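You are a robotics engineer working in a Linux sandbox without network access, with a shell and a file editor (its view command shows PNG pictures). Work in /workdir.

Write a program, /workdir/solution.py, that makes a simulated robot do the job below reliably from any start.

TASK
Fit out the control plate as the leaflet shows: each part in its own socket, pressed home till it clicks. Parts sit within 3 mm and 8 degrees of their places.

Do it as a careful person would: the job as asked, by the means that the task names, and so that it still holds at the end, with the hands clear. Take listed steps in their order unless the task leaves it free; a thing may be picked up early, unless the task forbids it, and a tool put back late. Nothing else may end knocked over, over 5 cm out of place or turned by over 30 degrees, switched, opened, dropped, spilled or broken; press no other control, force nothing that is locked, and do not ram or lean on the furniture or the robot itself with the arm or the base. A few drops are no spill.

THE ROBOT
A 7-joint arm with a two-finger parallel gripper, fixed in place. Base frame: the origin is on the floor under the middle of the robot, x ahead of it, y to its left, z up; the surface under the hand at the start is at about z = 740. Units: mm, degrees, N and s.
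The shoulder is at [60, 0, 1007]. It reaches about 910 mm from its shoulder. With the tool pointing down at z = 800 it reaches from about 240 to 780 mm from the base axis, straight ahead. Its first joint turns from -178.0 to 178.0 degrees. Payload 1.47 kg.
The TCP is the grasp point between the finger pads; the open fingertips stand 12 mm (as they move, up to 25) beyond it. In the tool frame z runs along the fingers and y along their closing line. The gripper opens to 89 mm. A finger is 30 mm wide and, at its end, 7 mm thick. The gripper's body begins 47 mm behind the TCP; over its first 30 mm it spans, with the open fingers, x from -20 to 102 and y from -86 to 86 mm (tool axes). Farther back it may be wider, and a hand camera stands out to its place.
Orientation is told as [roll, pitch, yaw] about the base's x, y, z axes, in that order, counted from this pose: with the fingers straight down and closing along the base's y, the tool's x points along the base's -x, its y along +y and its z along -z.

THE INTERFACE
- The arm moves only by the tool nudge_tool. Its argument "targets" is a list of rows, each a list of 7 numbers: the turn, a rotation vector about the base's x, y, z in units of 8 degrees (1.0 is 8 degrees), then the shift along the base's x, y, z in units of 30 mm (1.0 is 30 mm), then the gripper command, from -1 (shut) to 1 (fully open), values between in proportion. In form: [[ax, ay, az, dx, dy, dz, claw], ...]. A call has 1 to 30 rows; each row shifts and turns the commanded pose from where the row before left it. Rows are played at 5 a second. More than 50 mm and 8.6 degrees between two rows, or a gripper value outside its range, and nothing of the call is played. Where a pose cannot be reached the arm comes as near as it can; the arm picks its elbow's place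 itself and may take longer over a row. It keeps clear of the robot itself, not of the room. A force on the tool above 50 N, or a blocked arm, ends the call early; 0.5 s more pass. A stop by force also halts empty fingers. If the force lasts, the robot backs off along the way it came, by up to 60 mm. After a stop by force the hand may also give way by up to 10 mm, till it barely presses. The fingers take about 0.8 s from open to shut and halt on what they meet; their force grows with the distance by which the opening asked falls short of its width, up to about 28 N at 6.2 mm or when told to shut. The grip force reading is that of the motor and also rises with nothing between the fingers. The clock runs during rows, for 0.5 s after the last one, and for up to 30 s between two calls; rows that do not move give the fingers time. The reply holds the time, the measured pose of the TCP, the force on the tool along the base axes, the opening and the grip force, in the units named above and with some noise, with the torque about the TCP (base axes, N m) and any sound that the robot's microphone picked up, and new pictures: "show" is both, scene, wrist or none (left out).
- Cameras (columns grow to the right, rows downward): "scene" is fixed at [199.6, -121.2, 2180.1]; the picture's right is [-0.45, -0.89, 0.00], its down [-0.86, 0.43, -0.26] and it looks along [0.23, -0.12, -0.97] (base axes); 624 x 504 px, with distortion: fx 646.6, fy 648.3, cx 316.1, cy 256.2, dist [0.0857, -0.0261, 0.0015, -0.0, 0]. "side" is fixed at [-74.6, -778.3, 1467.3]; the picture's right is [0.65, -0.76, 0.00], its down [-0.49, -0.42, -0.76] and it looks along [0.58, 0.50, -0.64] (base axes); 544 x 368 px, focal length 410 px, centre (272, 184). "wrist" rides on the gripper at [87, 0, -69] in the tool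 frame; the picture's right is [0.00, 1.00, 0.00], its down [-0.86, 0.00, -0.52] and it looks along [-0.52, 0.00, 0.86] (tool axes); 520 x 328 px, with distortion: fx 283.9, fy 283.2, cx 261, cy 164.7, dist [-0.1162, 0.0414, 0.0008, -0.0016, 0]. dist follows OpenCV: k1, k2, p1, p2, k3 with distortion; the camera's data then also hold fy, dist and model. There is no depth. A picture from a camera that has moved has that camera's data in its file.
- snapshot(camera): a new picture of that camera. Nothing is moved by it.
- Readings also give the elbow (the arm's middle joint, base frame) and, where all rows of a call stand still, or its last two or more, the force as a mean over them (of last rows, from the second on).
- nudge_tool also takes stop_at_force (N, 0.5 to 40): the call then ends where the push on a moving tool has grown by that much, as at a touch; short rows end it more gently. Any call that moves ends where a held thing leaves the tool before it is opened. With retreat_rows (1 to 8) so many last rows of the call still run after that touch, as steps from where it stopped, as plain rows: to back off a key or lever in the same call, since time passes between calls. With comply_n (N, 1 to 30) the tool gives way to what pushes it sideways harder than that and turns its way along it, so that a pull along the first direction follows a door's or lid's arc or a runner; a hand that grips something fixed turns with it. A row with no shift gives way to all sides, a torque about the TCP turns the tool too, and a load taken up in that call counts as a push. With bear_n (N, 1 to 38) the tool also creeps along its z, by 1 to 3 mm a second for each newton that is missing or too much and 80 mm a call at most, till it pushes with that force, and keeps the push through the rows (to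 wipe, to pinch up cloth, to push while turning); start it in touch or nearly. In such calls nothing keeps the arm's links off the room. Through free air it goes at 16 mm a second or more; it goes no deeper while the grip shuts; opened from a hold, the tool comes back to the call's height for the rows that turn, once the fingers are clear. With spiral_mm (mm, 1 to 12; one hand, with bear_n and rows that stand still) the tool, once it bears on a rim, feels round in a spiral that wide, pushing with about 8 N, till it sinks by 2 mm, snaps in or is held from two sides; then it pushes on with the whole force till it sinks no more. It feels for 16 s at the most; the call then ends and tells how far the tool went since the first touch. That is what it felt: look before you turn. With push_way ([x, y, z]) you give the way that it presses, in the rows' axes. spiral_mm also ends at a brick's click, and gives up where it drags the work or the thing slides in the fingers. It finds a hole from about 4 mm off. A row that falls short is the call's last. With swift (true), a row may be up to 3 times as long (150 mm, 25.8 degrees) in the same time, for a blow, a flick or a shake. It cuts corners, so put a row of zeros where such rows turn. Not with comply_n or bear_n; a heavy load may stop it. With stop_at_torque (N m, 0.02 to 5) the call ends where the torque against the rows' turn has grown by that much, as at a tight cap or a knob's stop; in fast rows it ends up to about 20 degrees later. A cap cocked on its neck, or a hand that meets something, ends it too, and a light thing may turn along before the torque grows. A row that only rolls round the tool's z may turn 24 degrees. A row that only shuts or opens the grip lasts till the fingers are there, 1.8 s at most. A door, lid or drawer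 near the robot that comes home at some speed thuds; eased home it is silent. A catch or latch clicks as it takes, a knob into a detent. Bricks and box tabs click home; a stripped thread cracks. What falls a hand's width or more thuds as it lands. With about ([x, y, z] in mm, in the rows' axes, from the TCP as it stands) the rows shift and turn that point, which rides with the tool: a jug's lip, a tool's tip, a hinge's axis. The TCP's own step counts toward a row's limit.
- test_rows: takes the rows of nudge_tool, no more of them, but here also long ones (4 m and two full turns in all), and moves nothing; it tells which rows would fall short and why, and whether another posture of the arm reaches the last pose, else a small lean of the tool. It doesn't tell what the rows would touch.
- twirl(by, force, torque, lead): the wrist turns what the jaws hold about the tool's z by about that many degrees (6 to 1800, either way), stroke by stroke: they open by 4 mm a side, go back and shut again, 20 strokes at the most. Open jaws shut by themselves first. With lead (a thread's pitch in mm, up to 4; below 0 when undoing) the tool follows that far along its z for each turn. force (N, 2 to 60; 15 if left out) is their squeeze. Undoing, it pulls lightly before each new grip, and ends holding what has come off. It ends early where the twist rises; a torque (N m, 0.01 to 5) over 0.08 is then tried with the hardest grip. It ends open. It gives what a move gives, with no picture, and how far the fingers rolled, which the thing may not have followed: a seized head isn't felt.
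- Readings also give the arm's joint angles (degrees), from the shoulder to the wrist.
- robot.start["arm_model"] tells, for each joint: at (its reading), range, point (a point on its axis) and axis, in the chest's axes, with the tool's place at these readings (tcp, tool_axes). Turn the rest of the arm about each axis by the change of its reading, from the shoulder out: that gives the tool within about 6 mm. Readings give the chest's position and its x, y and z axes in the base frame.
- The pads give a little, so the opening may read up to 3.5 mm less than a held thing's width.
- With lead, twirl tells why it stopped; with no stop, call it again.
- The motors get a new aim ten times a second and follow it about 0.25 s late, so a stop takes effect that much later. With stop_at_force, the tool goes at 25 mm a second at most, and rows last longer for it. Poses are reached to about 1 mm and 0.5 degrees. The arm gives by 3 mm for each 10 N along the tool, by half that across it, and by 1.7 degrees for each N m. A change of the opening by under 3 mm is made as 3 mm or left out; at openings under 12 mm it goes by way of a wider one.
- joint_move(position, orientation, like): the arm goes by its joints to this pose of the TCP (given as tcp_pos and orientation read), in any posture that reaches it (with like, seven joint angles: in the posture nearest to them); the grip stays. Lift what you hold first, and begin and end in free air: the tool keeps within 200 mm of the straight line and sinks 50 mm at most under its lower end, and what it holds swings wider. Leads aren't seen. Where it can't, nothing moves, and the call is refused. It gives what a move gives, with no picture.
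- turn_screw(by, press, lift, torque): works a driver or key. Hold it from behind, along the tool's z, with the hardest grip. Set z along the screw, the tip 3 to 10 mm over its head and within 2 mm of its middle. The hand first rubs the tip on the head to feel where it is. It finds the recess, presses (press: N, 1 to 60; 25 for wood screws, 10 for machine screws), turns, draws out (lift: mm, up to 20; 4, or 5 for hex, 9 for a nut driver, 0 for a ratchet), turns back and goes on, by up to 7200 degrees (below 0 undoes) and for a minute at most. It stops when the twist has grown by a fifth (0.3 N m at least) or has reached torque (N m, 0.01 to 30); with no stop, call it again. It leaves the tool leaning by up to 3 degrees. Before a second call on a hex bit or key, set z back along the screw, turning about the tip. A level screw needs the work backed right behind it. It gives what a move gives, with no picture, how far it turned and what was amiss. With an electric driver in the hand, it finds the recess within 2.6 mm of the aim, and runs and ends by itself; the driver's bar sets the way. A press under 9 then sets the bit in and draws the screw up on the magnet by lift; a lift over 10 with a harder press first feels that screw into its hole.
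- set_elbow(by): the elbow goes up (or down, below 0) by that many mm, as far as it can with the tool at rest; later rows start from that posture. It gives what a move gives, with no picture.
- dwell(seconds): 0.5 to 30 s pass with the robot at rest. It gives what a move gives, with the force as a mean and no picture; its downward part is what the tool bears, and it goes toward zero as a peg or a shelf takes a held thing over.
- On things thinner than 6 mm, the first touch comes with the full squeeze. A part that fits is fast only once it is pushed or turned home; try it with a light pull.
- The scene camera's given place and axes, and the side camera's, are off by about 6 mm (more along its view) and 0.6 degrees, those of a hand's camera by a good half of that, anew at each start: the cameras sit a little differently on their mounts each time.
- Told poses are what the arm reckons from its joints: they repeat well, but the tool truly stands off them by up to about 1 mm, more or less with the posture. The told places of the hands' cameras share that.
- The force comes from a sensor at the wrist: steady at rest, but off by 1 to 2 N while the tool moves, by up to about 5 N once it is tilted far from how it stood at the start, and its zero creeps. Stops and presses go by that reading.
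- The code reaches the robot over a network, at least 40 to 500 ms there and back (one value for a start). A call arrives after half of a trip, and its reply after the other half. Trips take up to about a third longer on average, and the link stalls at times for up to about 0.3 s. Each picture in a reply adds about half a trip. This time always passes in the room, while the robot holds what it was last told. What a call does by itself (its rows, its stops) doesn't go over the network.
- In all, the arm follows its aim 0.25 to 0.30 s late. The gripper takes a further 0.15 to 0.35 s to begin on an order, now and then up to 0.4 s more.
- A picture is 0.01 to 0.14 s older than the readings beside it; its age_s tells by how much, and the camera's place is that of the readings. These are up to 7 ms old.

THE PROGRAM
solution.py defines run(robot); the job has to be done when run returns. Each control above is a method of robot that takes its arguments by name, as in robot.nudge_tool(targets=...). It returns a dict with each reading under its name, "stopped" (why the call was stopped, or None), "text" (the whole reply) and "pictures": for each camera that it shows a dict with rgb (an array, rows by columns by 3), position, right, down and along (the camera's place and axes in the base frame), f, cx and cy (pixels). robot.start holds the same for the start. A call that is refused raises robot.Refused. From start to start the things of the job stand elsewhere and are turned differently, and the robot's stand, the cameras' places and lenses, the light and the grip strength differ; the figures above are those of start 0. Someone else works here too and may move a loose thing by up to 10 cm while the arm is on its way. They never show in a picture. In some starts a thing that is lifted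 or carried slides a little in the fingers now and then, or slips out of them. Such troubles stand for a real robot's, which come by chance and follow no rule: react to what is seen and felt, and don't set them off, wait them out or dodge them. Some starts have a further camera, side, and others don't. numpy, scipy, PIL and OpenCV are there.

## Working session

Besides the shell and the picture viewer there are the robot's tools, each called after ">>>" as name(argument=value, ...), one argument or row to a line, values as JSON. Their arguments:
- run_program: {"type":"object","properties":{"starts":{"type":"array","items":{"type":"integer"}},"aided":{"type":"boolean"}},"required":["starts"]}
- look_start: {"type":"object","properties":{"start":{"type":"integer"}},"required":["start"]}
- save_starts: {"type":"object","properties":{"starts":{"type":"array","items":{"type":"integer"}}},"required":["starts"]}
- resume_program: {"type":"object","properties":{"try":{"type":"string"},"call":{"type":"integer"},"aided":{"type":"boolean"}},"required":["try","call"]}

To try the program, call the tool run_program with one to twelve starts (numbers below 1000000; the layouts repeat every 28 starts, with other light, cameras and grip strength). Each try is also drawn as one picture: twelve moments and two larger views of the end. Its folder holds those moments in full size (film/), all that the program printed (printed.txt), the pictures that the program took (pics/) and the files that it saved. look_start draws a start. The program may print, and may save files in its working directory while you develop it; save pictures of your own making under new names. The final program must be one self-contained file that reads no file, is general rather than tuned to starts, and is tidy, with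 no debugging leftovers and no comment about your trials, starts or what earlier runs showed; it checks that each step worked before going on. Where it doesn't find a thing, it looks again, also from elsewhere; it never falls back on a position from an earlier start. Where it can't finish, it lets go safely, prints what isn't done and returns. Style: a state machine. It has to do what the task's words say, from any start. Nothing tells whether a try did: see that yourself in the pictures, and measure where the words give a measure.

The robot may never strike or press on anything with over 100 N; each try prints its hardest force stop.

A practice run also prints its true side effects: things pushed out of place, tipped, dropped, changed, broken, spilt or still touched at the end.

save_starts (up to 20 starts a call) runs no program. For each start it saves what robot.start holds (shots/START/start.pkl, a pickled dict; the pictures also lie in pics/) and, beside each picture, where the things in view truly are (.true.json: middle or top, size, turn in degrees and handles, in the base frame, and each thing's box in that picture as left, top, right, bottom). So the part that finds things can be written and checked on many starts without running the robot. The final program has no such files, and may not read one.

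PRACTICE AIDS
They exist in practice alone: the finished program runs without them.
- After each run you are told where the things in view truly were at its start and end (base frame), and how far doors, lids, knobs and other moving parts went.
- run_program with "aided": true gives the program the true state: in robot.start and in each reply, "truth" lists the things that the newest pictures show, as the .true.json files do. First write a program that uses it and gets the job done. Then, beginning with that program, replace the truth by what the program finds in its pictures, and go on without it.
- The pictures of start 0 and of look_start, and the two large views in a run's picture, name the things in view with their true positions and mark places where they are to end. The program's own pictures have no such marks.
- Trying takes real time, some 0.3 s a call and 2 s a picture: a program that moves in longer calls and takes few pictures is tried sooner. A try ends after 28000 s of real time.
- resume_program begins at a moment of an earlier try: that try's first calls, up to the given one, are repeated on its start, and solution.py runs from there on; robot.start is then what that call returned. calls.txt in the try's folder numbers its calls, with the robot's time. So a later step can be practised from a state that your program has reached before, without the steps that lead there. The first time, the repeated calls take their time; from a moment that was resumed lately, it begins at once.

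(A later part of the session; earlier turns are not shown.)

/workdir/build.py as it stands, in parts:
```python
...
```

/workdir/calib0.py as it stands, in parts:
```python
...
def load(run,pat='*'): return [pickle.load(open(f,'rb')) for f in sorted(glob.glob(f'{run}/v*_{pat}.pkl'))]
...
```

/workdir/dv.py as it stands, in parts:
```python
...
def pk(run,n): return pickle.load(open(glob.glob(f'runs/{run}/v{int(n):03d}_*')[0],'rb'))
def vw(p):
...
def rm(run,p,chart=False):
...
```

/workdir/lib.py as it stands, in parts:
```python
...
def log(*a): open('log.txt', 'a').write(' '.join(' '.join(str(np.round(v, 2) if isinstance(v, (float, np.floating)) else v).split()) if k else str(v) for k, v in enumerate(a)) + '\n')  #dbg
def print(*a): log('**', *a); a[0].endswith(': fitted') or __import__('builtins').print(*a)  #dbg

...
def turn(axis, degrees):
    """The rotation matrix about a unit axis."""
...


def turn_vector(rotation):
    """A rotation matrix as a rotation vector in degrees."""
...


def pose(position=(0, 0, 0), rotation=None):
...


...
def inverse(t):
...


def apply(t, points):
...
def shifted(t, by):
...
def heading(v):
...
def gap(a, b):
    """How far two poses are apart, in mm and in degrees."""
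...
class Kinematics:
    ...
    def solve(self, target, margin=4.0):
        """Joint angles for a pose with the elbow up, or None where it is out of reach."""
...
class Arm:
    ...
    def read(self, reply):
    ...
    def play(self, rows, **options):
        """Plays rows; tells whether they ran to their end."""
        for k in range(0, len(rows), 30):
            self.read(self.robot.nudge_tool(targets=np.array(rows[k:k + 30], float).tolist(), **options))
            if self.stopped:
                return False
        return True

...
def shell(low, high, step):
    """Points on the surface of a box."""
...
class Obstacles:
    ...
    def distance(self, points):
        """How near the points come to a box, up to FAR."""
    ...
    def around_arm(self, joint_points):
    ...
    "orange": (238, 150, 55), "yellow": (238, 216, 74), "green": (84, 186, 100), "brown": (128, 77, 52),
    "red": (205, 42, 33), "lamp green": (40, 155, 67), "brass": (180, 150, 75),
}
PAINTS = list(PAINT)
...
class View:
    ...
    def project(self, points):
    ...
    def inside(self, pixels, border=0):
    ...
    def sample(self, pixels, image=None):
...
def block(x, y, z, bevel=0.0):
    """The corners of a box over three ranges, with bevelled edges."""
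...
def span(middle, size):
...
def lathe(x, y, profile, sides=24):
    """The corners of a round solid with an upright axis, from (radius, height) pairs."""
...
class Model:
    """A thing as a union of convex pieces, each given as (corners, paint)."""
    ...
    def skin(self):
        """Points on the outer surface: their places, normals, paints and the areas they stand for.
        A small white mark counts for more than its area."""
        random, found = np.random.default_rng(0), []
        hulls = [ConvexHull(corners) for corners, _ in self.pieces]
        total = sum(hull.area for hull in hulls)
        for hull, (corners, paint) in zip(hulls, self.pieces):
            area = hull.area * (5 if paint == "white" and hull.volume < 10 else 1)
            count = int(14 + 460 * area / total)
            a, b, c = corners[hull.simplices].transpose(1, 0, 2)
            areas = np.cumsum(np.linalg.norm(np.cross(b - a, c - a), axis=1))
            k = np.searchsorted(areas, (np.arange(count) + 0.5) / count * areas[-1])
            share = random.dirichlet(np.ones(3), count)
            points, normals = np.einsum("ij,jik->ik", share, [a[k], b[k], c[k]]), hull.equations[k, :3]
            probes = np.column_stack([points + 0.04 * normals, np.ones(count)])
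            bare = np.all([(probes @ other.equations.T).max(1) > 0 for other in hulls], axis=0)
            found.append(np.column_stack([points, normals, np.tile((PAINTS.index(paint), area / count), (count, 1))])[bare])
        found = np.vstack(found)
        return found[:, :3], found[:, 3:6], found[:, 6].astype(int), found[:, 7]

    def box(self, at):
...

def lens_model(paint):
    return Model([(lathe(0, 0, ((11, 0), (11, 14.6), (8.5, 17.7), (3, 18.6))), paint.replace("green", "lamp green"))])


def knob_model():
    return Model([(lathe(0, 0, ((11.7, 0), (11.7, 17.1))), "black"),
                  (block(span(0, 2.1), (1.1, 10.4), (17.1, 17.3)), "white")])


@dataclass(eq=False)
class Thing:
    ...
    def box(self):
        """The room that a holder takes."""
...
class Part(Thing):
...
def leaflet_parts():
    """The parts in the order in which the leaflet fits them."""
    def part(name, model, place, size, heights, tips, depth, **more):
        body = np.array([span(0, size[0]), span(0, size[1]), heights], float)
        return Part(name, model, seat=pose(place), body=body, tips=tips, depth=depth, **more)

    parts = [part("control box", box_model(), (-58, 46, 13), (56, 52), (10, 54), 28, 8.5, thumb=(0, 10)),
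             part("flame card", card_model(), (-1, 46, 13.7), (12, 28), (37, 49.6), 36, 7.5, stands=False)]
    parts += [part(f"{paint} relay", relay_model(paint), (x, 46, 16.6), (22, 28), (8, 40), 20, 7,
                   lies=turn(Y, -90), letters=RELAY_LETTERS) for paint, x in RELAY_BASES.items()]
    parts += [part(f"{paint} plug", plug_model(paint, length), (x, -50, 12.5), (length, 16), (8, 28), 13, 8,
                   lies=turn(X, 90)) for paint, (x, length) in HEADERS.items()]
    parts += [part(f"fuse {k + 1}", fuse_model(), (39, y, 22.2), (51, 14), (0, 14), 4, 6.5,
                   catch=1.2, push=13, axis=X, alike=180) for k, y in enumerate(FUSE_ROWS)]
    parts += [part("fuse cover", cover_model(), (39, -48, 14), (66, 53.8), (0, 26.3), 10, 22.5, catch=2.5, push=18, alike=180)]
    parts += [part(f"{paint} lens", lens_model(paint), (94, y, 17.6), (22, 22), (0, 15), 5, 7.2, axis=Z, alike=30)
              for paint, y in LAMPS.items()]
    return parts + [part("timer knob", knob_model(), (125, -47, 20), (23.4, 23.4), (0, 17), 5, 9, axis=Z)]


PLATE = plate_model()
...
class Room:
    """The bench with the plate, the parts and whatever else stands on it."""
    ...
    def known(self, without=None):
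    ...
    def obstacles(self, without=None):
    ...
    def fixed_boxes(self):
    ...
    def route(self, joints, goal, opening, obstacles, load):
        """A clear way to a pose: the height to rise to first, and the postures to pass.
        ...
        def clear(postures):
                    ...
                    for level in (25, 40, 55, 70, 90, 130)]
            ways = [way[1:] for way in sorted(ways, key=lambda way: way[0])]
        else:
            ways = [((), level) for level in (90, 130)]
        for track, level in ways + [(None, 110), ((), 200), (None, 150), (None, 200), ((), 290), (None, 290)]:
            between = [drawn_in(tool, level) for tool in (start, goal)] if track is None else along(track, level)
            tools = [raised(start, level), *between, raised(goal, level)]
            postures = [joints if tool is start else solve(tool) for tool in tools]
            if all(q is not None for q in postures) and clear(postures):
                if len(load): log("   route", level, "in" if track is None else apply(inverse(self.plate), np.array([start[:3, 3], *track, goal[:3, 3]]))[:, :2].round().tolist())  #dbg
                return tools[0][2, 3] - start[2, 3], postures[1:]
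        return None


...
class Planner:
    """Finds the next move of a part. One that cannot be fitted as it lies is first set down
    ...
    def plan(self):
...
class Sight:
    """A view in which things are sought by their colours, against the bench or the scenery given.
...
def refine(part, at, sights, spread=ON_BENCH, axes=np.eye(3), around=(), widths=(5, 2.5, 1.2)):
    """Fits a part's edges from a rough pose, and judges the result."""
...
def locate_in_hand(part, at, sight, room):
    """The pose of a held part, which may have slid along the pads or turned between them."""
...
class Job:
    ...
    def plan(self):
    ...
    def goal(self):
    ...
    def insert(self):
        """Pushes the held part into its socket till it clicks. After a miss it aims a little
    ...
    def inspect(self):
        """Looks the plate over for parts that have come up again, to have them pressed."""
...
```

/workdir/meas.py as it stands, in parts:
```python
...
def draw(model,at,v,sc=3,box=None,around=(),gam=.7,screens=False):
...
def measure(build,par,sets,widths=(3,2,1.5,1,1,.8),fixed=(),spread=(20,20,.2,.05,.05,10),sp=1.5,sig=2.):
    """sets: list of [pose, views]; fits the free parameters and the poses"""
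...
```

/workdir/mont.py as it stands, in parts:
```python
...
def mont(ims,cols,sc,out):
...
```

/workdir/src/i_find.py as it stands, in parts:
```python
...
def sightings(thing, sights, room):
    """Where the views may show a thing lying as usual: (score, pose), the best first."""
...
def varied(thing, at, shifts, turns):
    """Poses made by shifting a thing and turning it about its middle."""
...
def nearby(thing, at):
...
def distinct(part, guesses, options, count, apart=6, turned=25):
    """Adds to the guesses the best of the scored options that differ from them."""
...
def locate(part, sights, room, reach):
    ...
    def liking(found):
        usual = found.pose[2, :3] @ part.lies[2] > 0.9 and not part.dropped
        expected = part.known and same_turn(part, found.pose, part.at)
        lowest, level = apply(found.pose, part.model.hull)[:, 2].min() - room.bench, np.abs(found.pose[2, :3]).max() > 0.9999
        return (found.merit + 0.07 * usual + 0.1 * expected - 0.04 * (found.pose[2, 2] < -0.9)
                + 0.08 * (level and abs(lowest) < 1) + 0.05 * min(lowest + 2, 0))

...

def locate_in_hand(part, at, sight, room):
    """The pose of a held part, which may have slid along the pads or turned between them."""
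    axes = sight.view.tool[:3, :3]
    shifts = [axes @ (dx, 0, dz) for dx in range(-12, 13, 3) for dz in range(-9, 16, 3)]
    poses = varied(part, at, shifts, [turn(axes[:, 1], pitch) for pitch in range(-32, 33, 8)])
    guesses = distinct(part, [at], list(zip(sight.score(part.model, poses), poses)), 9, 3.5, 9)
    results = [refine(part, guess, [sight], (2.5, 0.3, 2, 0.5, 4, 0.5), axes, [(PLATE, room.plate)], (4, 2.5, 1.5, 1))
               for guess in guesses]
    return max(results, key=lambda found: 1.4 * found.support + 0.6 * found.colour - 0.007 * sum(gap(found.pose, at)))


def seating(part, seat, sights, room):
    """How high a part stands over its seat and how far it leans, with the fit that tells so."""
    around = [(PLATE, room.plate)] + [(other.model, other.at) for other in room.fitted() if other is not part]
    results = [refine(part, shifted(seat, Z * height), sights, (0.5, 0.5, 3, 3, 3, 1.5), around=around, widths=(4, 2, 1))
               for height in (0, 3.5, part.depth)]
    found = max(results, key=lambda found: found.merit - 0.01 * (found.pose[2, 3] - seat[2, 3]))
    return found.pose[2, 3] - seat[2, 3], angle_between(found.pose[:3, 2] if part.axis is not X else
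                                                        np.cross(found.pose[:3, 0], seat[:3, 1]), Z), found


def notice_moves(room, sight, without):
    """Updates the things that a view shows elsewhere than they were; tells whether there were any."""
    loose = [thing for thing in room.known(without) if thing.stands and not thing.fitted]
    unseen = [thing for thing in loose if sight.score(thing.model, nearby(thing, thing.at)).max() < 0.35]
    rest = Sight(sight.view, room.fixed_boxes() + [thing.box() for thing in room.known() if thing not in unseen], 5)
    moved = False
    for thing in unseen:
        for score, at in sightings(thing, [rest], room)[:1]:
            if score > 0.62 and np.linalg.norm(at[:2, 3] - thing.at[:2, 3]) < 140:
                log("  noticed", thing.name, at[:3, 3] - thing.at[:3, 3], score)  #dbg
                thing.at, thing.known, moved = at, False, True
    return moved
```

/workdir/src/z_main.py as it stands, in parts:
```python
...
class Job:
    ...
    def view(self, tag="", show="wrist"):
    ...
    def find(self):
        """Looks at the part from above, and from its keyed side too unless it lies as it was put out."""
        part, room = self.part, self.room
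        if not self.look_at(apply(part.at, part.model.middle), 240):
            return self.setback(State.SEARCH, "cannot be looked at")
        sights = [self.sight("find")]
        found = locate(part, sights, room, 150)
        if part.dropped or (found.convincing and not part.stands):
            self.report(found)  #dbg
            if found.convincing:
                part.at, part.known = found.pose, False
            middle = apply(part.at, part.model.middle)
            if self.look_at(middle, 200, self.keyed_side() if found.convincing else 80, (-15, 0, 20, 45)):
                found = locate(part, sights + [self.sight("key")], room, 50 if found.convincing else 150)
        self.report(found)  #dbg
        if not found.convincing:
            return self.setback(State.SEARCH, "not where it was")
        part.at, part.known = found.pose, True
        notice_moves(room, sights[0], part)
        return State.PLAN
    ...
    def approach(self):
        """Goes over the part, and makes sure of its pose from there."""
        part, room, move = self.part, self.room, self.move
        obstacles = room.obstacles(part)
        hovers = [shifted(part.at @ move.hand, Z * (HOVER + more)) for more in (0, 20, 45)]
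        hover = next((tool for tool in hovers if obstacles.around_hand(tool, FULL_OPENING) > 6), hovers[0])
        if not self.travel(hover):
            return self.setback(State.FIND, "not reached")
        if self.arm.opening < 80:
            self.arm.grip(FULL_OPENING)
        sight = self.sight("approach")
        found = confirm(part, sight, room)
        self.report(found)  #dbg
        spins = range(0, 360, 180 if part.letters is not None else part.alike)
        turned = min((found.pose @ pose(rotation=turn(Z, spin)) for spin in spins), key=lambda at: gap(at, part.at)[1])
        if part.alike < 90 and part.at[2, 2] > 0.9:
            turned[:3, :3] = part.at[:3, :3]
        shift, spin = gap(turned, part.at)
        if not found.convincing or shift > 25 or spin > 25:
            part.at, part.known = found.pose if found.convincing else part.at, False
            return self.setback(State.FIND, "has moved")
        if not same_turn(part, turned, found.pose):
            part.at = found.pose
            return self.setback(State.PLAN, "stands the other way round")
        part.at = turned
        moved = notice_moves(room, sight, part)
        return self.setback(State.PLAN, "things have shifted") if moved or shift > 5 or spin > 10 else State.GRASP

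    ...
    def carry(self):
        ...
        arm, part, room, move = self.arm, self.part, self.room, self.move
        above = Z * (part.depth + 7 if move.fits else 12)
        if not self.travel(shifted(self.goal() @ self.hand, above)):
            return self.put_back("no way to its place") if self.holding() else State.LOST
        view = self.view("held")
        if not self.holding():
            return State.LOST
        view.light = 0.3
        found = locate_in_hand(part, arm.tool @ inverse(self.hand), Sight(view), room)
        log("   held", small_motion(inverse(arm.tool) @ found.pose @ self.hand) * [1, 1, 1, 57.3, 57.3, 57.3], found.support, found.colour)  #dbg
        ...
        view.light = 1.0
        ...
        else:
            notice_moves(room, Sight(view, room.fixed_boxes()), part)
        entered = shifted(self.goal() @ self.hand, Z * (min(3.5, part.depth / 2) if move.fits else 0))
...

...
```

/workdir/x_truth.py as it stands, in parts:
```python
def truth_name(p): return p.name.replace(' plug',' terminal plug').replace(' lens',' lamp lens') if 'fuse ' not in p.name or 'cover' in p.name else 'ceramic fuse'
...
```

View /tmp/m.png

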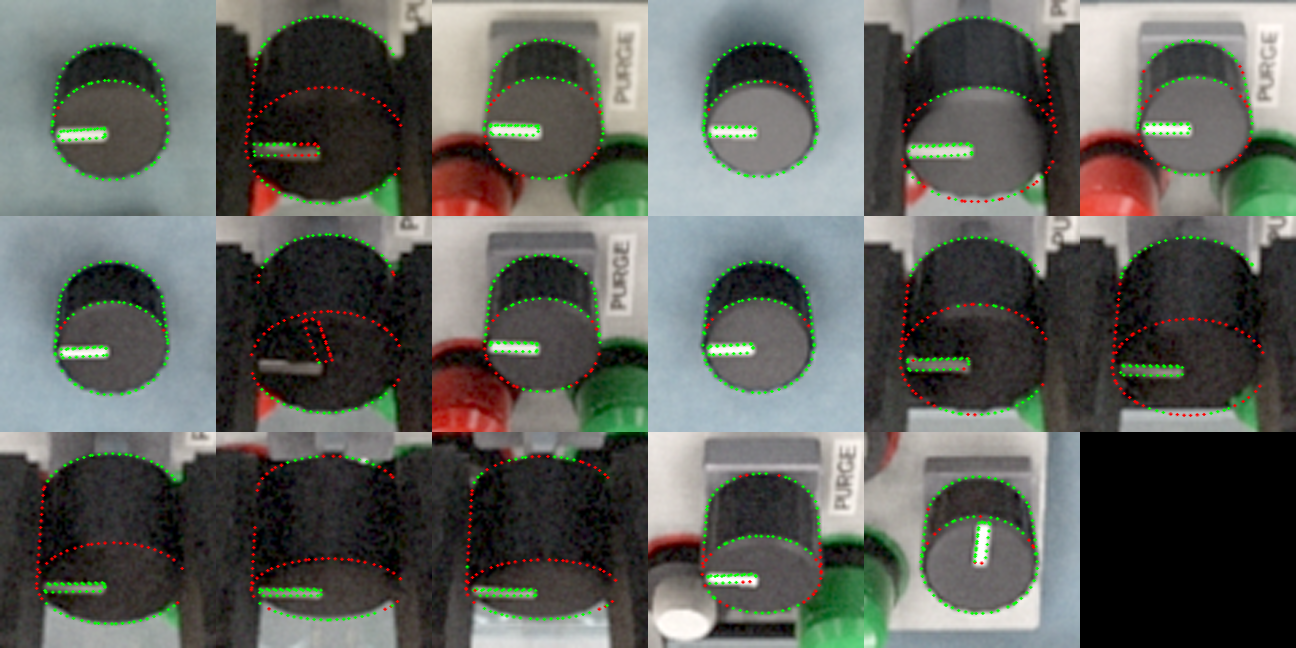

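```bash
cd /workdir && cat > cr3.py <<'E'
# cr3.py half scale cols gamma run:n ... : crops round the true place of the current part
from dv import *
h,sc,cols,gam=int(sys.argv[1]),float(sys.argv[2]),int(sys.argv[3]),float(sys.argv[4]); ims=[]
for a in sys.argv[5:]:
    run,ns=a.split(':')
    for n in ns.split(','):
        p=pk(run,n); room,part=rm(run,p); v=vw(p)
        ref=apply(p['tool']@inverse(p['hand']) if p['hand'] is not None else part.at,part.model.middle)
        t=min([t for t in p['truth'] if t['name']==truth_name(part)],key=lambda t:np.linalg.norm(ref-t['centre']),default=None)
        c=v.project(np.array(t['centre'] if t else ref,float)).astype(int).clip(h,[v.width-h,v.height-h])
        im=v.rgb[c[1]-h:c[1]+h,c[0]-h:c[0]+h,::-1]; im=cv2.resize((255*(im/255.)**gam).astype(np.uint8),None,fx=sc,fy=sc,interpolation=cv2.INTER_CUBIC)
        cv2.putText(im,f"{n}{p['tag'][:4]} {t and t['tilt']}",(3,12),0,.42,(0,255,255),1); ims.append(im)
mont(ims,cols,1,'/tmp/m.png')
E
ls runs/013_start2/ | grep -E "lens" | tr '\n' ' '; timeout 100 python3 cr3.py 34 3.1 6 .75 013_start2:106,107,108,110,111,112,113,121,122,123,124,125,126,127,128,129,130,131
```

```text
v106_find_red-lens.pkl v107_approach_red-lens.pkl v108_held_red-lens.pkl v109_held_red-lens.pkl v110_approach_red-lens.pkl v111_held_red-lens.pkl v112_approach_red-lens.pkl v113_held_red-lens.pkl v114_held_red-lens.pkl v115_held_red-lens.pkl v116_held_red-lens.pkl v117_held_red-lens.pkl v118_held_red-lens.pkl v119_held_red-lens.pkl v120_find_red-lens.pkl v121_key_red-lens.pkl v122_approach_red-lens.pkl v123_approach_red-lens.pkl v124_approach_red-lens.pkl v125_held_red-lens.pkl v126_find_red-lens.pkl v127_key_red-lens.pkl v128_approach_red-lens.pkl v129_held_red-lens.pkl v130_find_red-lens.pkl v131_key_red-lens.pkl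 v132_approach_red-lens.pkl v133_held_red-lens.pkl v134_find_red-lens.pkl v135_key_red-lens.pkl v136_approach_red-lens.pkl v137_held_red-lens.pkl v138_check_red-lens.pkl v139_find_green-lens.pkl v140_approach_green-lens.pkl v141_held_green-lens.pkl v142_check_green-lens.pkl 
```

View /tmp/m.png

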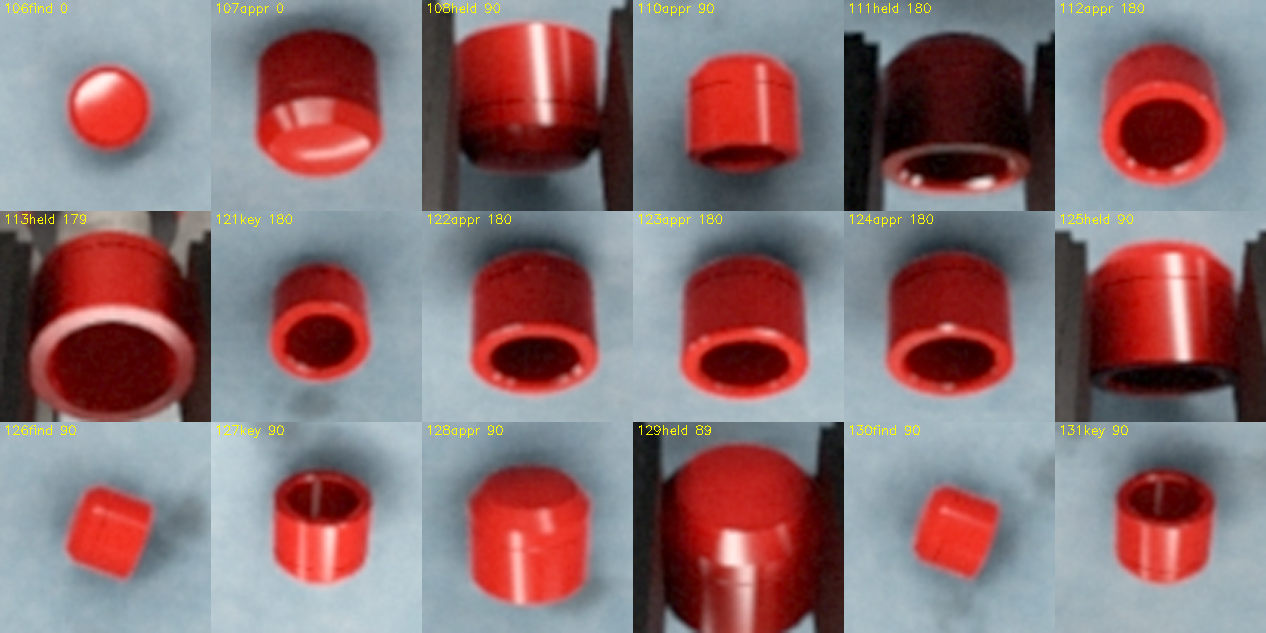

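```bash
cd /workdir && cat > /tmp/t4.py <<'E'
import sys; sys.path.insert(0,'/workdir')
from dv import *
import lib
def views(run,ns): return [vw(pk(run,n)) for n in ns]
def tpose(run,n,name,R,mid):
    p=pk(run,n); t=[t for t in p['truth'] if t['name']==name][0]; b=p['plate'][2,3]
    R=turn(Z,t['yaw'])@R if name=='timer knob' else R
    return pose(np.array(t['centre'])+(0,0,b-740)-R@(0,0,mid),R),b
def lens(P): return [(lathe(0,0,((P['r'],0),(P['r'],P['h1']),(P['r2'],P['h2']))),'red'),(lathe(0,0,((P['r3'],-.05),(P['r3'],0))),'hole')]
sets=[]
for run,ns in (('013_start2',(106,107)),('013_start5',(152,153,154,155,156))):
    T,b=tpose(run,ns[0],'red lamp lens',np.eye(3),9); T[2,3]=b; sets.append([T,views(run,ns)])
T,b=tpose('013_start2',121,'red lamp lens',turn(X,180),9); T[2,3]=b+18; sets.append([T,views('013_start2',(120,121,122,123))])
for ns in ((126,127,128),(130,131,132)):
    p=pk('013_start2',ns[2]); room,part=rm('013_start2',p); sets.append([part.at,views('013_start2',ns)])
par=measure(lens,dict(r=11,h1=14.6,r2=8.3,h2=18,r3=8),sets,spread=(5,5,.3,.05,.05,10))
print([s[0][2,3] for s in sets])
ims=[draw(Model(lens(par)),s[0],v,200) for s in sets for v in s[1]][:12]
def knob(P): return [(lathe(0,0,((P['r0'],0),(P['r'],P['h1']),(P['r2'],P['h2']))),'black'),(block(span(0,P['w']),(P['a'],P['b']),(P['h2'],P['h3'])),'white')]
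sets=[]
for run,ns in (('013_start16',(85,86)),('013_start2',(143,144)),('013_start22',(118,119)),('013_start5',(169,170))):
    T,b=tpose(run,ns[0],'timer knob',np.eye(3),9); T[2,3]=b; sets.append([T,views(run,ns)])
for run,ns in (('013_start16',(88,90,91)),('013_start2',(146,148,149)),('013_start22',(121,123,124)),('013_start5',(177,179,180))):
    T,b=tpose(run,ns[0],'timer knob',np.eye(3),9); T[2,3]=b+20; sets.append([T,views(run,ns)])
y0=[heading(s[0][:3,0]) for s in sets]
par=measure(knob,dict(r0=11.7,r=11.71,h1=16.3,r2=11,h2=17.1,w=2.1,a=1.1,b=10.4,h3=17.8),sets,spread=(5,5,.2,.05,.05,.3),sp=1.)
print([round(heading(s[0][:3,0])-y,1) for s,y in zip(sets,y0)])
ims+=[draw(Model(knob(par)),s[0],v,200,gam=.5) for s in sets[2:] for v in s[1]][:12]
mont(ims,6,1,'/tmp/m.png')
E
timeout 300 python3 /tmp/t4.py
```

```text
r=10.86  h1=14.57  r2=8.46  h2=17.50  r3=7.53
[np.float64(740.2768090383086), np.float64(741.0024315421175), np.float64(758.1292941074561), np.float64(751.199602510424), np.float64(751.0845148340802)]
r0=11.73  r=12.04  h1=14.40?  r2=11.81  h2=16.96  w=2.29  a=0.88  b=10.25  h3=17.85
[np.float64(0.1), np.float64(0.1), np.float64(0.1), np.float64(0.1), np.float64(0.0), np.float64(0.1), np.float64(0.0), np.float64(-0.1)]
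```

View /tmp/m.png

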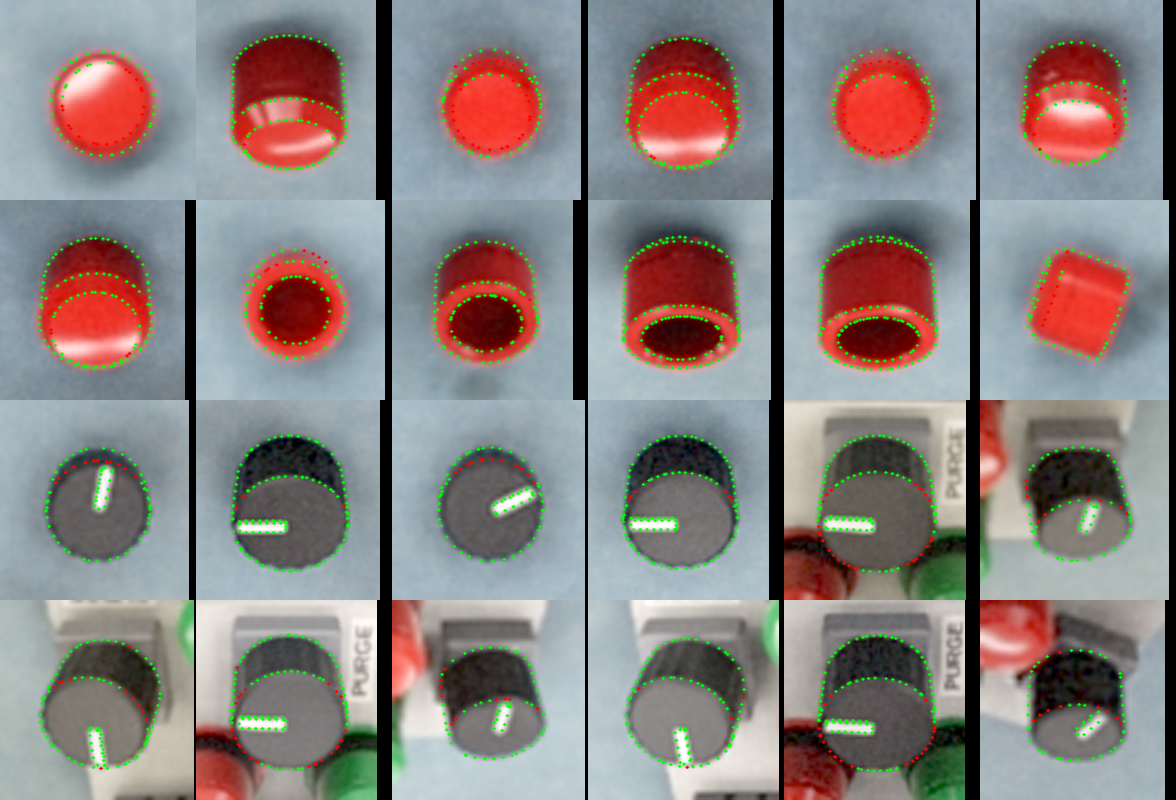

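```bash
cd /workdir && python3 - <<'E'
s=open('src/f_things.py').read()
a=s.index('def lens_model')
s=s[:a]+'''def lens_model(paint):
    return Model([(lathe(0, 0, ((10.95, 0), (10.95, 14.6), (8.5, 17.6))), f"{paint} glass"),
                  (lathe(0, 0, ((7.55, -0.05), (7.55, 0))), f"{paint} hollow")])


def knob_model():
    return Model([(lathe(0, 0, ((11.85, 0), (11.85, 17))), "black"),
                  (block(span(0, 2.2), (0.9, 10.25), (17, 17.85)), "white")])
'''
open('src/f_things.py','w').write(s)
s=open('src/d_view.py').read()
s=s.replace('''    "red": (205, 42, 33), "lamp green": (40, 155, 67), "brass": (180, 150, 75),
''','''    "red": (205, 42, 33), "brass": (180, 150, 75), "red glass": (205, 42, 33), "green glass": (40, 155, 67),
    "red hollow": (90, 15, 12), "green hollow": (15, 66, 26),
''')
open('src/d_view.py','w').write(s)
s=open('src/e_model.py').read()
s=s.replace('hull.volume < 10 else 1','hull.volume < 30 else 1')
open('src/e_model.py','w').write(s)
E
python3 build.py; python3 - <<'E'
import sys; sys.path.insert(0,'/workdir')
from lib import *
import builtins
for p in leaflet_parts(): builtins.print(p.name,[round(ConvexHull(c).volume,1) for c,k in p.model.pieces if k=='white'],end='; ')
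E
cat > th3.py <<'E'
from dv import *
for f in sorted(sum((glob.glob(f'runs/{g}') for g in sys.argv[1:]),[])):
    p=pickle.load(open(f,'rb')); run=f.split('/')[1]; room,part=rm(run,p); v=vw(p); v.light=.3; S=Sight(v); at=p['tool']@inverse(p['hand']); ax=v.tool[:3,:3]
    free=locate_in_hand(part,at,S,room)
    firm=refine(part,at,[S],(1,.3,.06,.2,.15,.3),ax,[(PLATE,room.plate)],(3,1.5,1))
    m=part.model.middle; d=lambda T:(apply(T,m)-apply(at,m))@ax
    t=min([t for t in p['truth'] if t['name']==truth_name(part)],key=lambda t:np.linalg.norm(apply(at,m)-t['centre']),default=None)
    tr=(np.array(t['centre'])+(0,0,room.bench-740)-apply(at,m))@ax if t else np.zeros(3)
    pit=lambda T:(turn_vector(T[:3,:3]@at[:3,:3].T)@ax)[1]
    print(f"{run[9:]:3s}{f.split('/')[2][1:4]} {part.name[:11]:11s} firm {d(firm.pose)[0]:4.1f} {firm.support:.2f} free {d(free.pose)[0]:4.1f} {d(free.pose)[2]:4.1f} {pit(free.pose):4.1f} {free.support:.2f} true {tr[0]:4.1f} {tr[2]:4.1f} {t and min(t['tilt'],abs(90-t['tilt']))}")
E
timeout 500 python3 th3.py '013_start22/v*held*' '013_start5/v*held*' '013_start16/v*held*[sb].pkl'
```

```text
control box [84.0]; flame card [4133.7]; orange relay [28.9]; blue relay [28.9]; yellow relay [28.9]; green plug []; brown plug []; white plug [7247.3, 1470.7]; fuse 1 [4488.6]; fuse 2 [4488.6]; fuse cover []; red lens []; green lens []; timer knob [17.5]; 16 079 red lens    firm  0.5 0.62 free  0.3  0.2 -0.3 0.63 true  0.6 -1.2 0
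16 083 green lens  firm  0.1 0.53 free -0.1  0.2 -0.1 0.52 true  0.1 -0.9 0
16 087 timer knob  firm -0.4 0.54 free -1.6  1.6  0.2 0.59 true -0.3  0.1 0
22 017 control box firm  0.3 0.73 free  0.3  0.0 -0.1 0.73 true  0.3  1.4 0
22 022 flame card  firm  0.1 0.71 free  0.5 -0.5 -0.1 0.69 true  0.6  0.3 1
22 026 orange rela firm -0.3 0.63 free -0.4 -0.0 -1.2 0.70 true -0.1 -0.7 0
22 028 orange rela firm -0.1 0.72 free -0.1  0.0  0.4 0.72 true -0.2  0.1 0
22 032 blue relay  firm  0.1 0.79 free  0.4 -0.4 -0.0 0.81 true -0.0 -0.2 0
22 034 blue relay  firm  0.1 0.72 free  0.0  0.1  0.3 0.72 true  0.6 -0.1 0
22 038 yellow rela firm  1.4 0.64 free -1.0  2.5  3.3 0.69 true -0.1  1.3 1
22 040 yellow rela firm -1.0 0.65 free -0.8 -0.2 -0.2 0.66 true -1.2  0.3 0
22 044 green plug  firm -0.2 0.62 free -0.7  0.5 -0.9 0.63 true -0.3  0.2 1
22 046 green plug  firm -0.1 0.76 free -0.4  0.3 -0.3 0.75 true -0.2  0.4 0
22 075 brown plug  firm  0.3 0.67 free -0.1  0.5 -0.4 0.68 true -0.3 -0.5 0
22 077 brown plug  firm  0.3 0.56 free  0.3 -0.2  5.4 0.63 true  0.2  0.1 0
22 079 brown plug  firm -0.2 0.53 free -1.9  1.7  1.5 0.55 true  0.4 -0.2 0
22 083 white plug  firm  0.1 0.73 free -0.0  0.1  0.0 0.73 true -0.6  0.6 0
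22 085 white plug  firm  0.6 0.55 free  1.0 -0.5 -0.0 0.56 true  0.7  0.0 0
22 099 fuse 1      firm  0.2 0.66 free  0.2 -0.1 -0.5 0.66 true -0.5 -0.7 2
22 103 fuse 2      firm -0.4 0.67 free  0.2 -0.6  0.3 0.68 true -0.7 -0.0 1
22 104 fuse 2      firm  0.0 0.69 free  0.1 -0.0  0.1 0.69 true -0.6 -0.1 1
22 108 fuse cover  firm  0.3 0.70 free  0.8 -0.9 -0.4 0.79 true  1.1 -1.7 0
22 112 red lens    firm  0.2 0.70 free  0.2  0.0 -0.3 0.71 true  0.1 -0.5 0
22 116 green lens  firm  0.2 0.61 free  0.3 -0.1 -0.3 0.62 true -0.2 -0.6 0
22 120 timer knob  firm -0.0 0.58 free -1.1  1.4  1.1 0.59 true  0.4  0.6 0
5  070 orange rela firm -3.5 0.57 free -7.5  4.1 18.5 0.72 true -7.2  3.9 18
5  071 orange rela firm -0.0 0.69 free -1.0  0.1 -4.7 0.71 true  0.8  0.2 1
5  073 orange rela firm  1.0 0.70 free -0.1  1.4  1.1 0.76 true -0.7  1.0 0
5  075 orange rela firm  0.4 0.82 free  0.2  0.1  0.1 0.80 true -0.0  0.0 0
5  086 blue relay  firm  0.4 0.80 free  0.6 -0.2  0.1 0.80 true -0.1 -0.5 0
5  111 yellow rela firm -0.5 0.81 free -0.3 -0.3 -0.0 0.82 true -0.4  0.5 0
5  113 yellow rela firm -1.0 0.81 free -0.4 -0.7 -0.2 0.83 true -1.4  0.5 1
5  119 green plug  firm  1.4 0.47 free  0.8  2.6  2.7 0.66 true  0.8  2.8 0
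5  121 green plug  firm  0.9 0.58 free -2.0  3.4 -0.9 0.76 true -1.7  2.8 1
5  123 green plug  firm  0.2 0.71 free  0.7 -0.6 -0.0 0.72 true  0.7 -0.3 0
5  127 brown plug  firm  0.4 0.58 free  0.5 -0.3  4.0 0.64 true  0.3  0.9 0
5  128 brown plug  firm  0.0 0.60 free  0.6 -0.7 -1.0 0.62 true  0.3  0.8 4
5  130 brown plug  firm  0.2 0.51 free -0.2  0.5  0.1 0.52 true  0.0 -0.4 0
5  134 white plug  firm -0.6 0.74 free -0.2 -0.5 -0.3 0.75 true -0.7  0.4 0
5  136 white plug  firm  0.1 0.64 free  0.5 -0.7 -0.1 0.65 true -0.7  0.1 0
5  138 white plug  firm  0.6 0.51 free -0.9  1.6  4.4 0.53 true  0.5  0.8 1
5  142 fuse 1      firm  0.0 0.70 free  0.2 -0.3 -0.5 0.71 true  0.0  0.0 1
5  146 fuse 2      firm  0.6 0.69 free  0.5  0.2  0.0 0.69 true  0.5 -0.4 1
5  150 fuse cover  firm -0.5 0.69 free -0.3 -0.5 -0.3 0.71 true -0.0 -1.3 0
5  167 green lens  firm  0.3 0.68 free  0.3 -0.1 -0.4 0.67 true  0.5 -1.0 0
5  171 timer knob  firm -0.6 0.63 free -1.1  0.5 -0.2 0.63 true -0.2 -0.3 0
5  172 timer knob  firm -0.8 0.37 free -0.8 -0.1  8.7 0.58 true -1.2 -0.4 11
5  173 timer knob  firm  0.1 0.50 free -1.3  2.0  3.6 0.57 true -1.5  2.4 4
5  174 timer knob  firm -1.9 0.44 free  0.1 -1.5  8.7 0.53 true -1.4  0.3 8
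5  175 timer knob  firm  0.0 0.52 free -0.4  0.5  1.1 0.51 true -2.4  1.8 1
```

```bash
cd /workdir && sed -i 's/hull.volume < 30 else 1/hull.volume < 20 else 1/' src/e_model.py && python3 build.py && cat > th4.py <<'E'
from dv import *
ims=[]
for a in sys.argv[1:]:
  run,ns=a.split(':')
  for n in ns.split(','):
    p=pk(run,n); room,part=rm(run,p); v=vw(p); v.light=.3; S=Sight(v); at=p['tool']@inverse(p['hand']); ax=v.tool[:3,:3]
    free=locate_in_hand(part,at,S,room)
    c=v.project(apply(at,part.model.middle)).astype(int); box=np.r_[c-52,c+52]
    ims+=[draw(part.model,a,v,3,box,gam=.6) for a in (at,free.pose)]
mont(ims,4,1,'/tmp/m.png')
E
timeout 200 python3 th4.py 013_start22:77,79 013_start5:127,138,71,130
```

```text
(no output)
```

View /tmp/m.png

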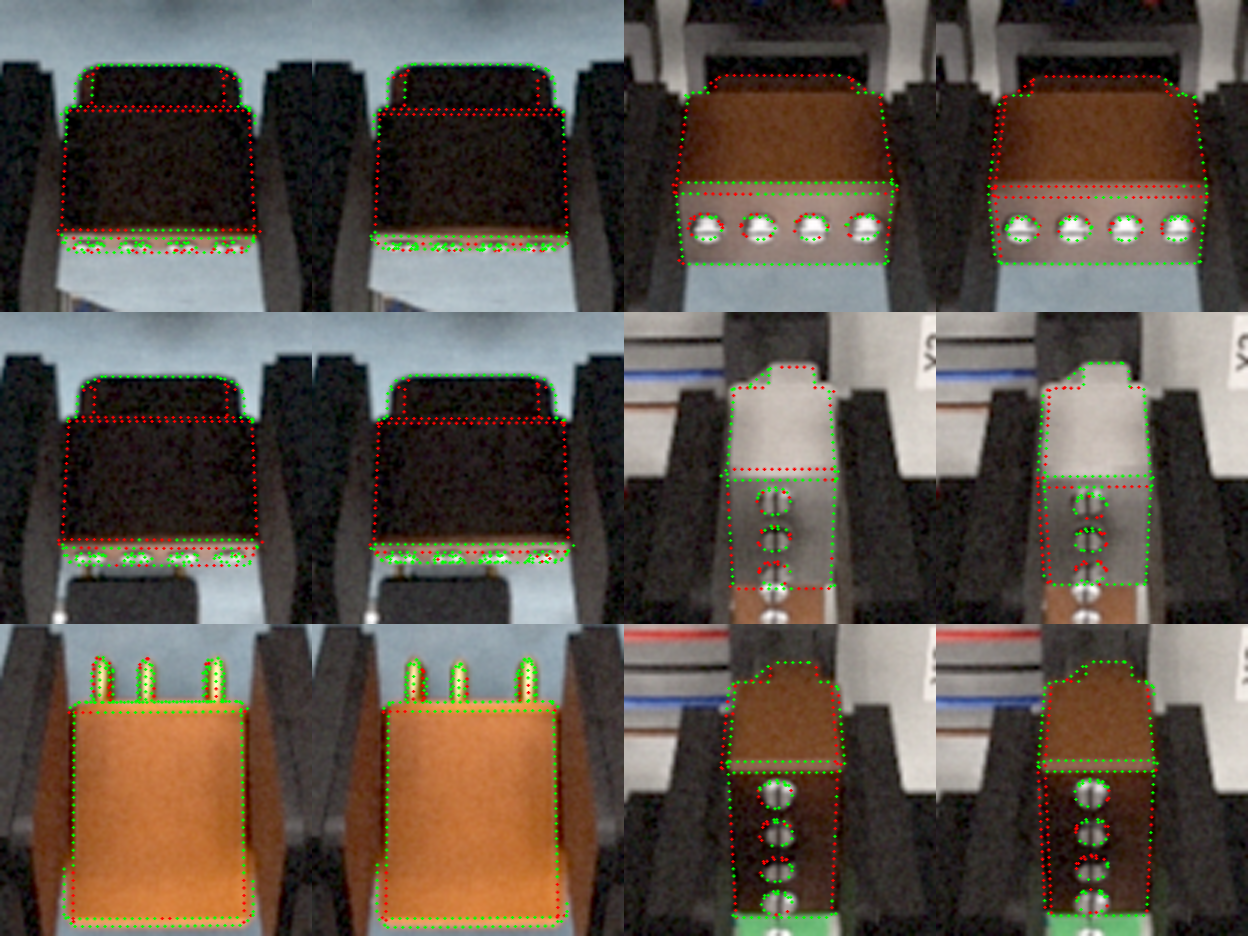

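```bash
cd /workdir && python3 - <<'E'
s=open('src/i_find.py').read()
a=s.index('def locate_in_hand'); b=s.index('def seating')
s=s[:a]+'''def locate_in_hand(part, at, sight, room, jarred):
    """The pose of a held part, which may have slid along the pads or turned between them. One view
    tells small slides poorly, so the part is taken to sit as it did, unless it was `jarred` or clearly does not."""
    def fitted(guess, along, pitch):
        return refine(part, guess, [sight], (2.5, 0.3, along, 0.3, pitch, 0.4), axes, [(PLATE, room.plate)], (4, 2.5, 1.5, 1))

    axes = sight.view.tool[:3, :3]
    shifts = [axes @ (dx, 0, dz) for dx in range(-12, 13, 3) for dz in range(-9, 16, 3)]
    poses = varied(part, at, shifts, [turn(axes[:, 1], pitch) for pitch in range(-32, 33, 8)])
    guesses = distinct(part, [at], list(zip(sight.score(part.model, poses), poses)), 9, 3.5, 9)
    firm, slid = fitted(at, 0.06, 0.15), fitted(at, 2, 0.15)
    results = [(0.08 * (gap(firm.pose, at)[0] < 1), firm), (0.04, slid)] + [(0, fitted(guess, 2, 4)) for guess in guesses]
    return max(results, key=lambda result: result[0] * (not jarred) + 1.4 * result[1].support + 0.6 * result[1].colour
               - 0.007 * sum(gap(result[1].pose, at)))[1]


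'''+s[b:]
a=s.index('def notice_moves')
s=s[:a]+'''def notice_moves(room, view, without):
    """Updates the things that a view shows elsewhere than they were; tells whether there were any."""
    def covered(thing):
        pixels = view.project(apply(thing.at, thing.model.skin[0]))
        return (view.sample(pixels[None], sight.shown) * view.inside(pixels)).mean() < 0.6

    sight = Sight(view, room.fixed_boxes() + [without.box()])
    loose = [thing for thing in room.known(without) if thing.stands and not thing.fitted]
    unseen = [thing for thing in loose if sight.score(thing.model, nearby(thing, thing.at)).max() < 0.35]
    rest = Sight(view, room.fixed_boxes() + [thing.box() for thing in room.known() if thing not in unseen], 5)
    moved = False
    for thing in unseen:
        for score, at in sightings(thing, [rest], room)[:1]:
            if score > (0.8 if covered(thing) else 0.62) and 6 < np.linalg.norm(at[:2, 3] - thing.at[:2, 3]) < 125:
                log("  noticed", thing.name, at[:3, 3] - thing.at[:3, 3], score)  #dbg
                thing.at, thing.known, moved = at, False, True
    return moved
'''
s=s.replace("found.merit + 0.07 * usual +","found.merit + 0.15 * usual +")
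open('src/i_find.py','w').write(s)
s=open('src/z_main.py').read()
s=s.replace("notice_moves(room, sights[0], part)","notice_moves(room, sights[0].view, part)").replace("notice_moves(room, sight, part)","notice_moves(room, sight.view, part)").replace("notice_moves(room, Sight(view, room.fixed_boxes()), part)","notice_moves(room, view, part)")
s=s.replace("inverse(self.hand), Sight(view), room)","inverse(self.hand), Sight(view), room, self.misses > 0)")
open('src/z_main.py','w').write(s)
E
python3 build.py; sed -i 's/locate_in_hand(part,at,S,room)/locate_in_hand(part,at,S,room,False)/' th3.py th4.py
sed -n '851,858p;746,749p' runs/013_start5/trace.txt | cut -c1-150; sed -n '709,715p' runs/013_start2/trace.txt | cut -c1-150; sed -n '128,130p' runs/013_start16/trace.txt;  sed -n '777,778p' runs/013_start5/trace.txt
```

```text
745 1465.1 [ 761.3 -119.2  820.3] q[-9.8 63.2  0.2 43.6  0.1 73.2 -6.6] F[ 0.4 -0.3  0.1] T[0.03 0.06 0.  ] o88.9  
746 1467.7 [ 760.3 -119.5  812.8] q[-9.6 63.1  0.  45.  -0.2 72.  -6.8] F[ 0.5 -0.1  0. ] T[0.01 0.07 0.  ] o42.0  
747 1470.3 [ 760.5 -118.7  784.8] q[-9.4 65.2 -0.2 45.8 -0.2 69.2 -6.1] F[ 0.2 -0.1 -0.9] T[0.01 0.04 0.  ] o41.6  stopped in row 7: the force on the 
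748 1472.5 [ 759.9 -118.5  836.5] q[-9.5 62.  -0.1 43.1 -0.2 74.9 -6.2] F[ 0.3 -0.1  0.1] T[0.   0.03 0.  ] o42.0  
850 1689.5 [486.4  83.2 805.9] q[ 11.8   9.2  -0.7 135.6   0.   35.4 102.3] F[ 0.4 -0.3 -0.3] T[0.05 0.04 0.  ] o23.1  
851 1691.7 [486.8  84.  800. ] q[ 12.1  10.2  -0.8 135.4  -0.7  34.9 103.2] F[ 0.3 -0.4 -0.1] T[0.06 0.03 0.01] o23.1  
852 1693.2 [487.1  84.1 801.4] q[ 12.5  10.1  -1.  135.1  -1.4  35.4 104.4] F[ 0.5 -0.2  0. ] T[0.02 0.06 0.01] o23.1  
853 1694.8 [486.9  84.2 800.2] q[ 12.5  10.3  -1.  135.1  -1.4  35.3 104.4] F[ 0.4 -0.3 -0.1] T[0.05 0.05 0.  ] o23.1  
854 1696.4 [485.9  83.6 800.2] q[ 12.4  10.1  -1.  135.4  -1.4  35.2 104.3] F[ 0.5 -0.4 -0.1] T[0.05 0.05 0.01] o23.1  
855 1698.0 [486.8  84.7 801.6] q[ 12.3  10.1  -0.8 135.1  -1.   35.5 103.4] F[ 0.3 -0.3 -0.1] T[0.04 0.02 0.01] o23.1  
856 1701.6 [487.   84.8 797.5] q[ 12.3  10.8  -0.9 135.   -0.7  35.  103.4] F[-1.6  0.   0.3] T[0.06 0.12 0.01] o23.1  stopped in row 13: the force on
857 1703.0 [487.   84.1 798.1] q[ 12.1  10.7  -0.8 134.9  -0.5  35.2 103.1] F[-4.3  1.5  2.3] T[0.06 0.18 0.02] o23.1  
708 1198.3 [ 490.9 -231.8  802.2] q[-28.4  17.8   0.1 124.1   0.1  37.9 -20.2] F[-0.2  1.3  1.3] T[-0.19 -0.03  0.01] o21.6  
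709 1200.1 [ 491.8 -232.1  797.5] q[-27.6  20.1  -0.4 120.8  -1.1  42.  -18.9] F[-1.6  2.3  6. ] T[-0.2  -0.01  0.03] o21.6  
710 1201.4 [ 491.7 -232.1  797.5] q[-27.7  19.6  -0.3 121.7  -0.8  40.7 -19. ] F[-1.1  1.5  7. ] T[-0.25  0.    0.02] o21.6  
711 1202.7 [ 492.  -232.1  797.5] q[-27.5  19.8  -0.4 121.2  -1.1  41.3 -18.7] F[-2.1  1.4 10.2] T[-0.25 -0.03  0.03] o21.6  
712 1204.1 [ 492.  -232.   797.5] q[-27.5  19.8  -0.4 121.4  -1.1  41.  -18.9] F[-1.8  0.8 11.7] T[-0.25 -0.04 -0.01] o21.6  
713 1205.4 [ 492.  -231.9  797.5] q[-27.4  19.7  -0.5 121.4  -1.4  41.  -18.6] F[-1.1  0.8 14. ] T[-0.27 -0.09  0.02] o21.6  
714 1208.2 [ 491.7 -231.4  797.4] q[-27.5  20.1  -0.5 120.7  -1.   42.2 -18.8] F[-0.4  1.9  1.9] T[-0.2  -0.02  0.03] o21.6  stopped in row 11: the fo
127 259.4 [ 475.3 -426.8  772.1] q[-39.8  65.1  -0.6  47.9 -13.1  93.8 -26.4] F[ 0.1 -0.5  0. ] T[ 0.07  0.01 -0.04] o48.2  
128 261.8 [ 475.3 -426.8  772.1] q[-39.8  65.1  -0.6  47.9 -13.1  93.8 -26.4] F[-0.2 -0.3  0.1] T[ 0.07 -0.04 -0.04] o28.1  
129 263.6 [ 475.7 -427.   785.5] q[-39.7  64.3  -0.7  47.2 -13.1  95.2 -26.8] F[-0.1 -0.1 -0.5] T[ 0.02 -0.01  0.  ] o28.1  
776 1531.4 [ 760.4 -119.1  770.7] q[-10.4  66.    1.9  46.6  -2.1  67.5  -1.3] F[ 0.4 -0.2  0.1] T[0.02 0.05 0.  ] o21.6  
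777 1533.2 [ 760.1 -118.9  784.5] q[-10.4  65.    1.9  46.3  -2.1  68.9  -1.3] F[ 0.3 -0.1 -0.1] T[0.01 0.04 0.  ] o21.6  
```

```bash
cd /workdir && cat > /tmp/t5.py <<'E'
import sys; sys.path.insert(0,'/workdir')
from dv import *
import inspect,lib,textwrap
src=textwrap.dedent(inspect.getsource(Room.route))
src=src.replace("                    return False","                    WHY.append((round(obstacles.distance(now),1),round(wanted,1),round(now[:,2].min()-self.bench,1),round(obstacles.around_arm(joint_points),1),tool[:3,3].round())); return False").replace("        if all(q is not None","        if any(q is None for q in postures): WHY.append(('ik',level,[q is None for q in postures]))\n        if all(q is not None")
lib.WHY=[]; ns=vars(lib); exec(src,ns); Room.route=ns['route']
for run,n in (('013_start16',27),('013_start5',156)):
    p=pk(run,n); room,part=rm(run,p,True); K=room.kinematics
    m=Planner(room,part).plan(); goal=(room.plate@m.goal if m.fits else m.goal)@m.hand; goal=shifted(goal,Z*12)
    q=K.solve(shifted(part.at@m.hand,Z*14)); print(run,q,K.solve(goal),goal[:3,3])
    load=apply(inverse(m.hand),shell(part.model.low,part.model.high,9)); lib.WHY.clear()
    print(room.route(q,goal,m.width,room.obstacles(part),load))
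    for w in lib.WHY[:14]: print('  ',w)
E
timeout 200 python3 /tmp/t5.py
```

```text
013_start16 [-40.    63.63  -0.    48.4  -13.9   94.7  -26.45] [-46.39  43.56  -0.   136.88  -0.   -60.44   0.  ] [ 450.9  -410.19  782.64]
None
   (np.float64(30.0), 18, np.float64(11.1), np.float64(26.0), array([ 483., -432.,  785.]))
   (np.float64(30.0), 18, np.float64(7.4), np.float64(26.0), array([ 494., -439.,  783.]))
   (np.float64(30.0), 18, np.float64(11.9), np.float64(26.0), array([ 501., -444.,  789.]))
   (np.float64(30.0), 18, np.float64(8.4), np.float64(26.0), array([ 515., -452.,  788.]))
   (np.float64(30.0), 18, np.float64(12.0), np.float64(26.0), array([ 531., -462.,  794.]))
   ('ik', 130, [True, False])
   (np.float64(22.9), 18, np.float64(11.9), np.float64(26.0), array([ 443., -372.,  797.]))
   ('ik', 200, [True, False])
   ('ik', 150, [True, False, False, False])
   ('ik', 200, [True, False, False, False])
   ('ik', 290, [True, False])
   ('ik', 290, [True, False, False, False])
013_start5 [-9.66 65.13 -0.   45.94 -0.01 69.08 -2.42] [ 14.2   13.74   0.   130.41  -0.    35.85 -74.27] [505.94 112.85 800.06]
None
   (np.float64(7.4), np.float64(11.9), np.float64(26.4), np.float64(26.0), array([752., -90., 797.]))
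   (np.float64(10.0), np.float64(11.6), np.float64(28.8), np.float64(26.0), array([755., -92., 799.]))
   (np.float64(7.4), np.float64(11.9), np.float64(41.7), np.float64(26.0), array([752., -90., 812.]))
   (np.float64(10.8), np.float64(11.5), np.float64(43.7), np.float64(26.0), array([755., -93., 814.]))
   (np.float64(8.9), np.float64(11.7), np.float64(57.0), np.float64(26.0), array([753., -91., 828.]))
   (np.float64(10.9), np.float64(11.5), np.float64(59.3), np.float64(26.0), array([755., -93., 830.]))
   (np.float64(9.0), np.float64(11.7), np.float64(72.3), np.float64(26.0), array([753., -91., 843.]))
   (np.float64(2.7), np.float64(12.5), np.float64(76.3), np.float64(26.0), array([753., -85., 847.]))
   (np.float64(10.4), np.float64(11.5), np.float64(92.8), np.float64(26.0), array([754., -92., 863.]))
   (np.float64(2.8), np.float64(12.5), np.float64(97.4), np.float64(26.0), array([754., -85., 868.]))
   ('ik', 130, [True, False, False])
   ('ik', 130, [True, False])
   ('ik', 110, [True, False, False, False])
   ('ik', 200, [True, False])
```

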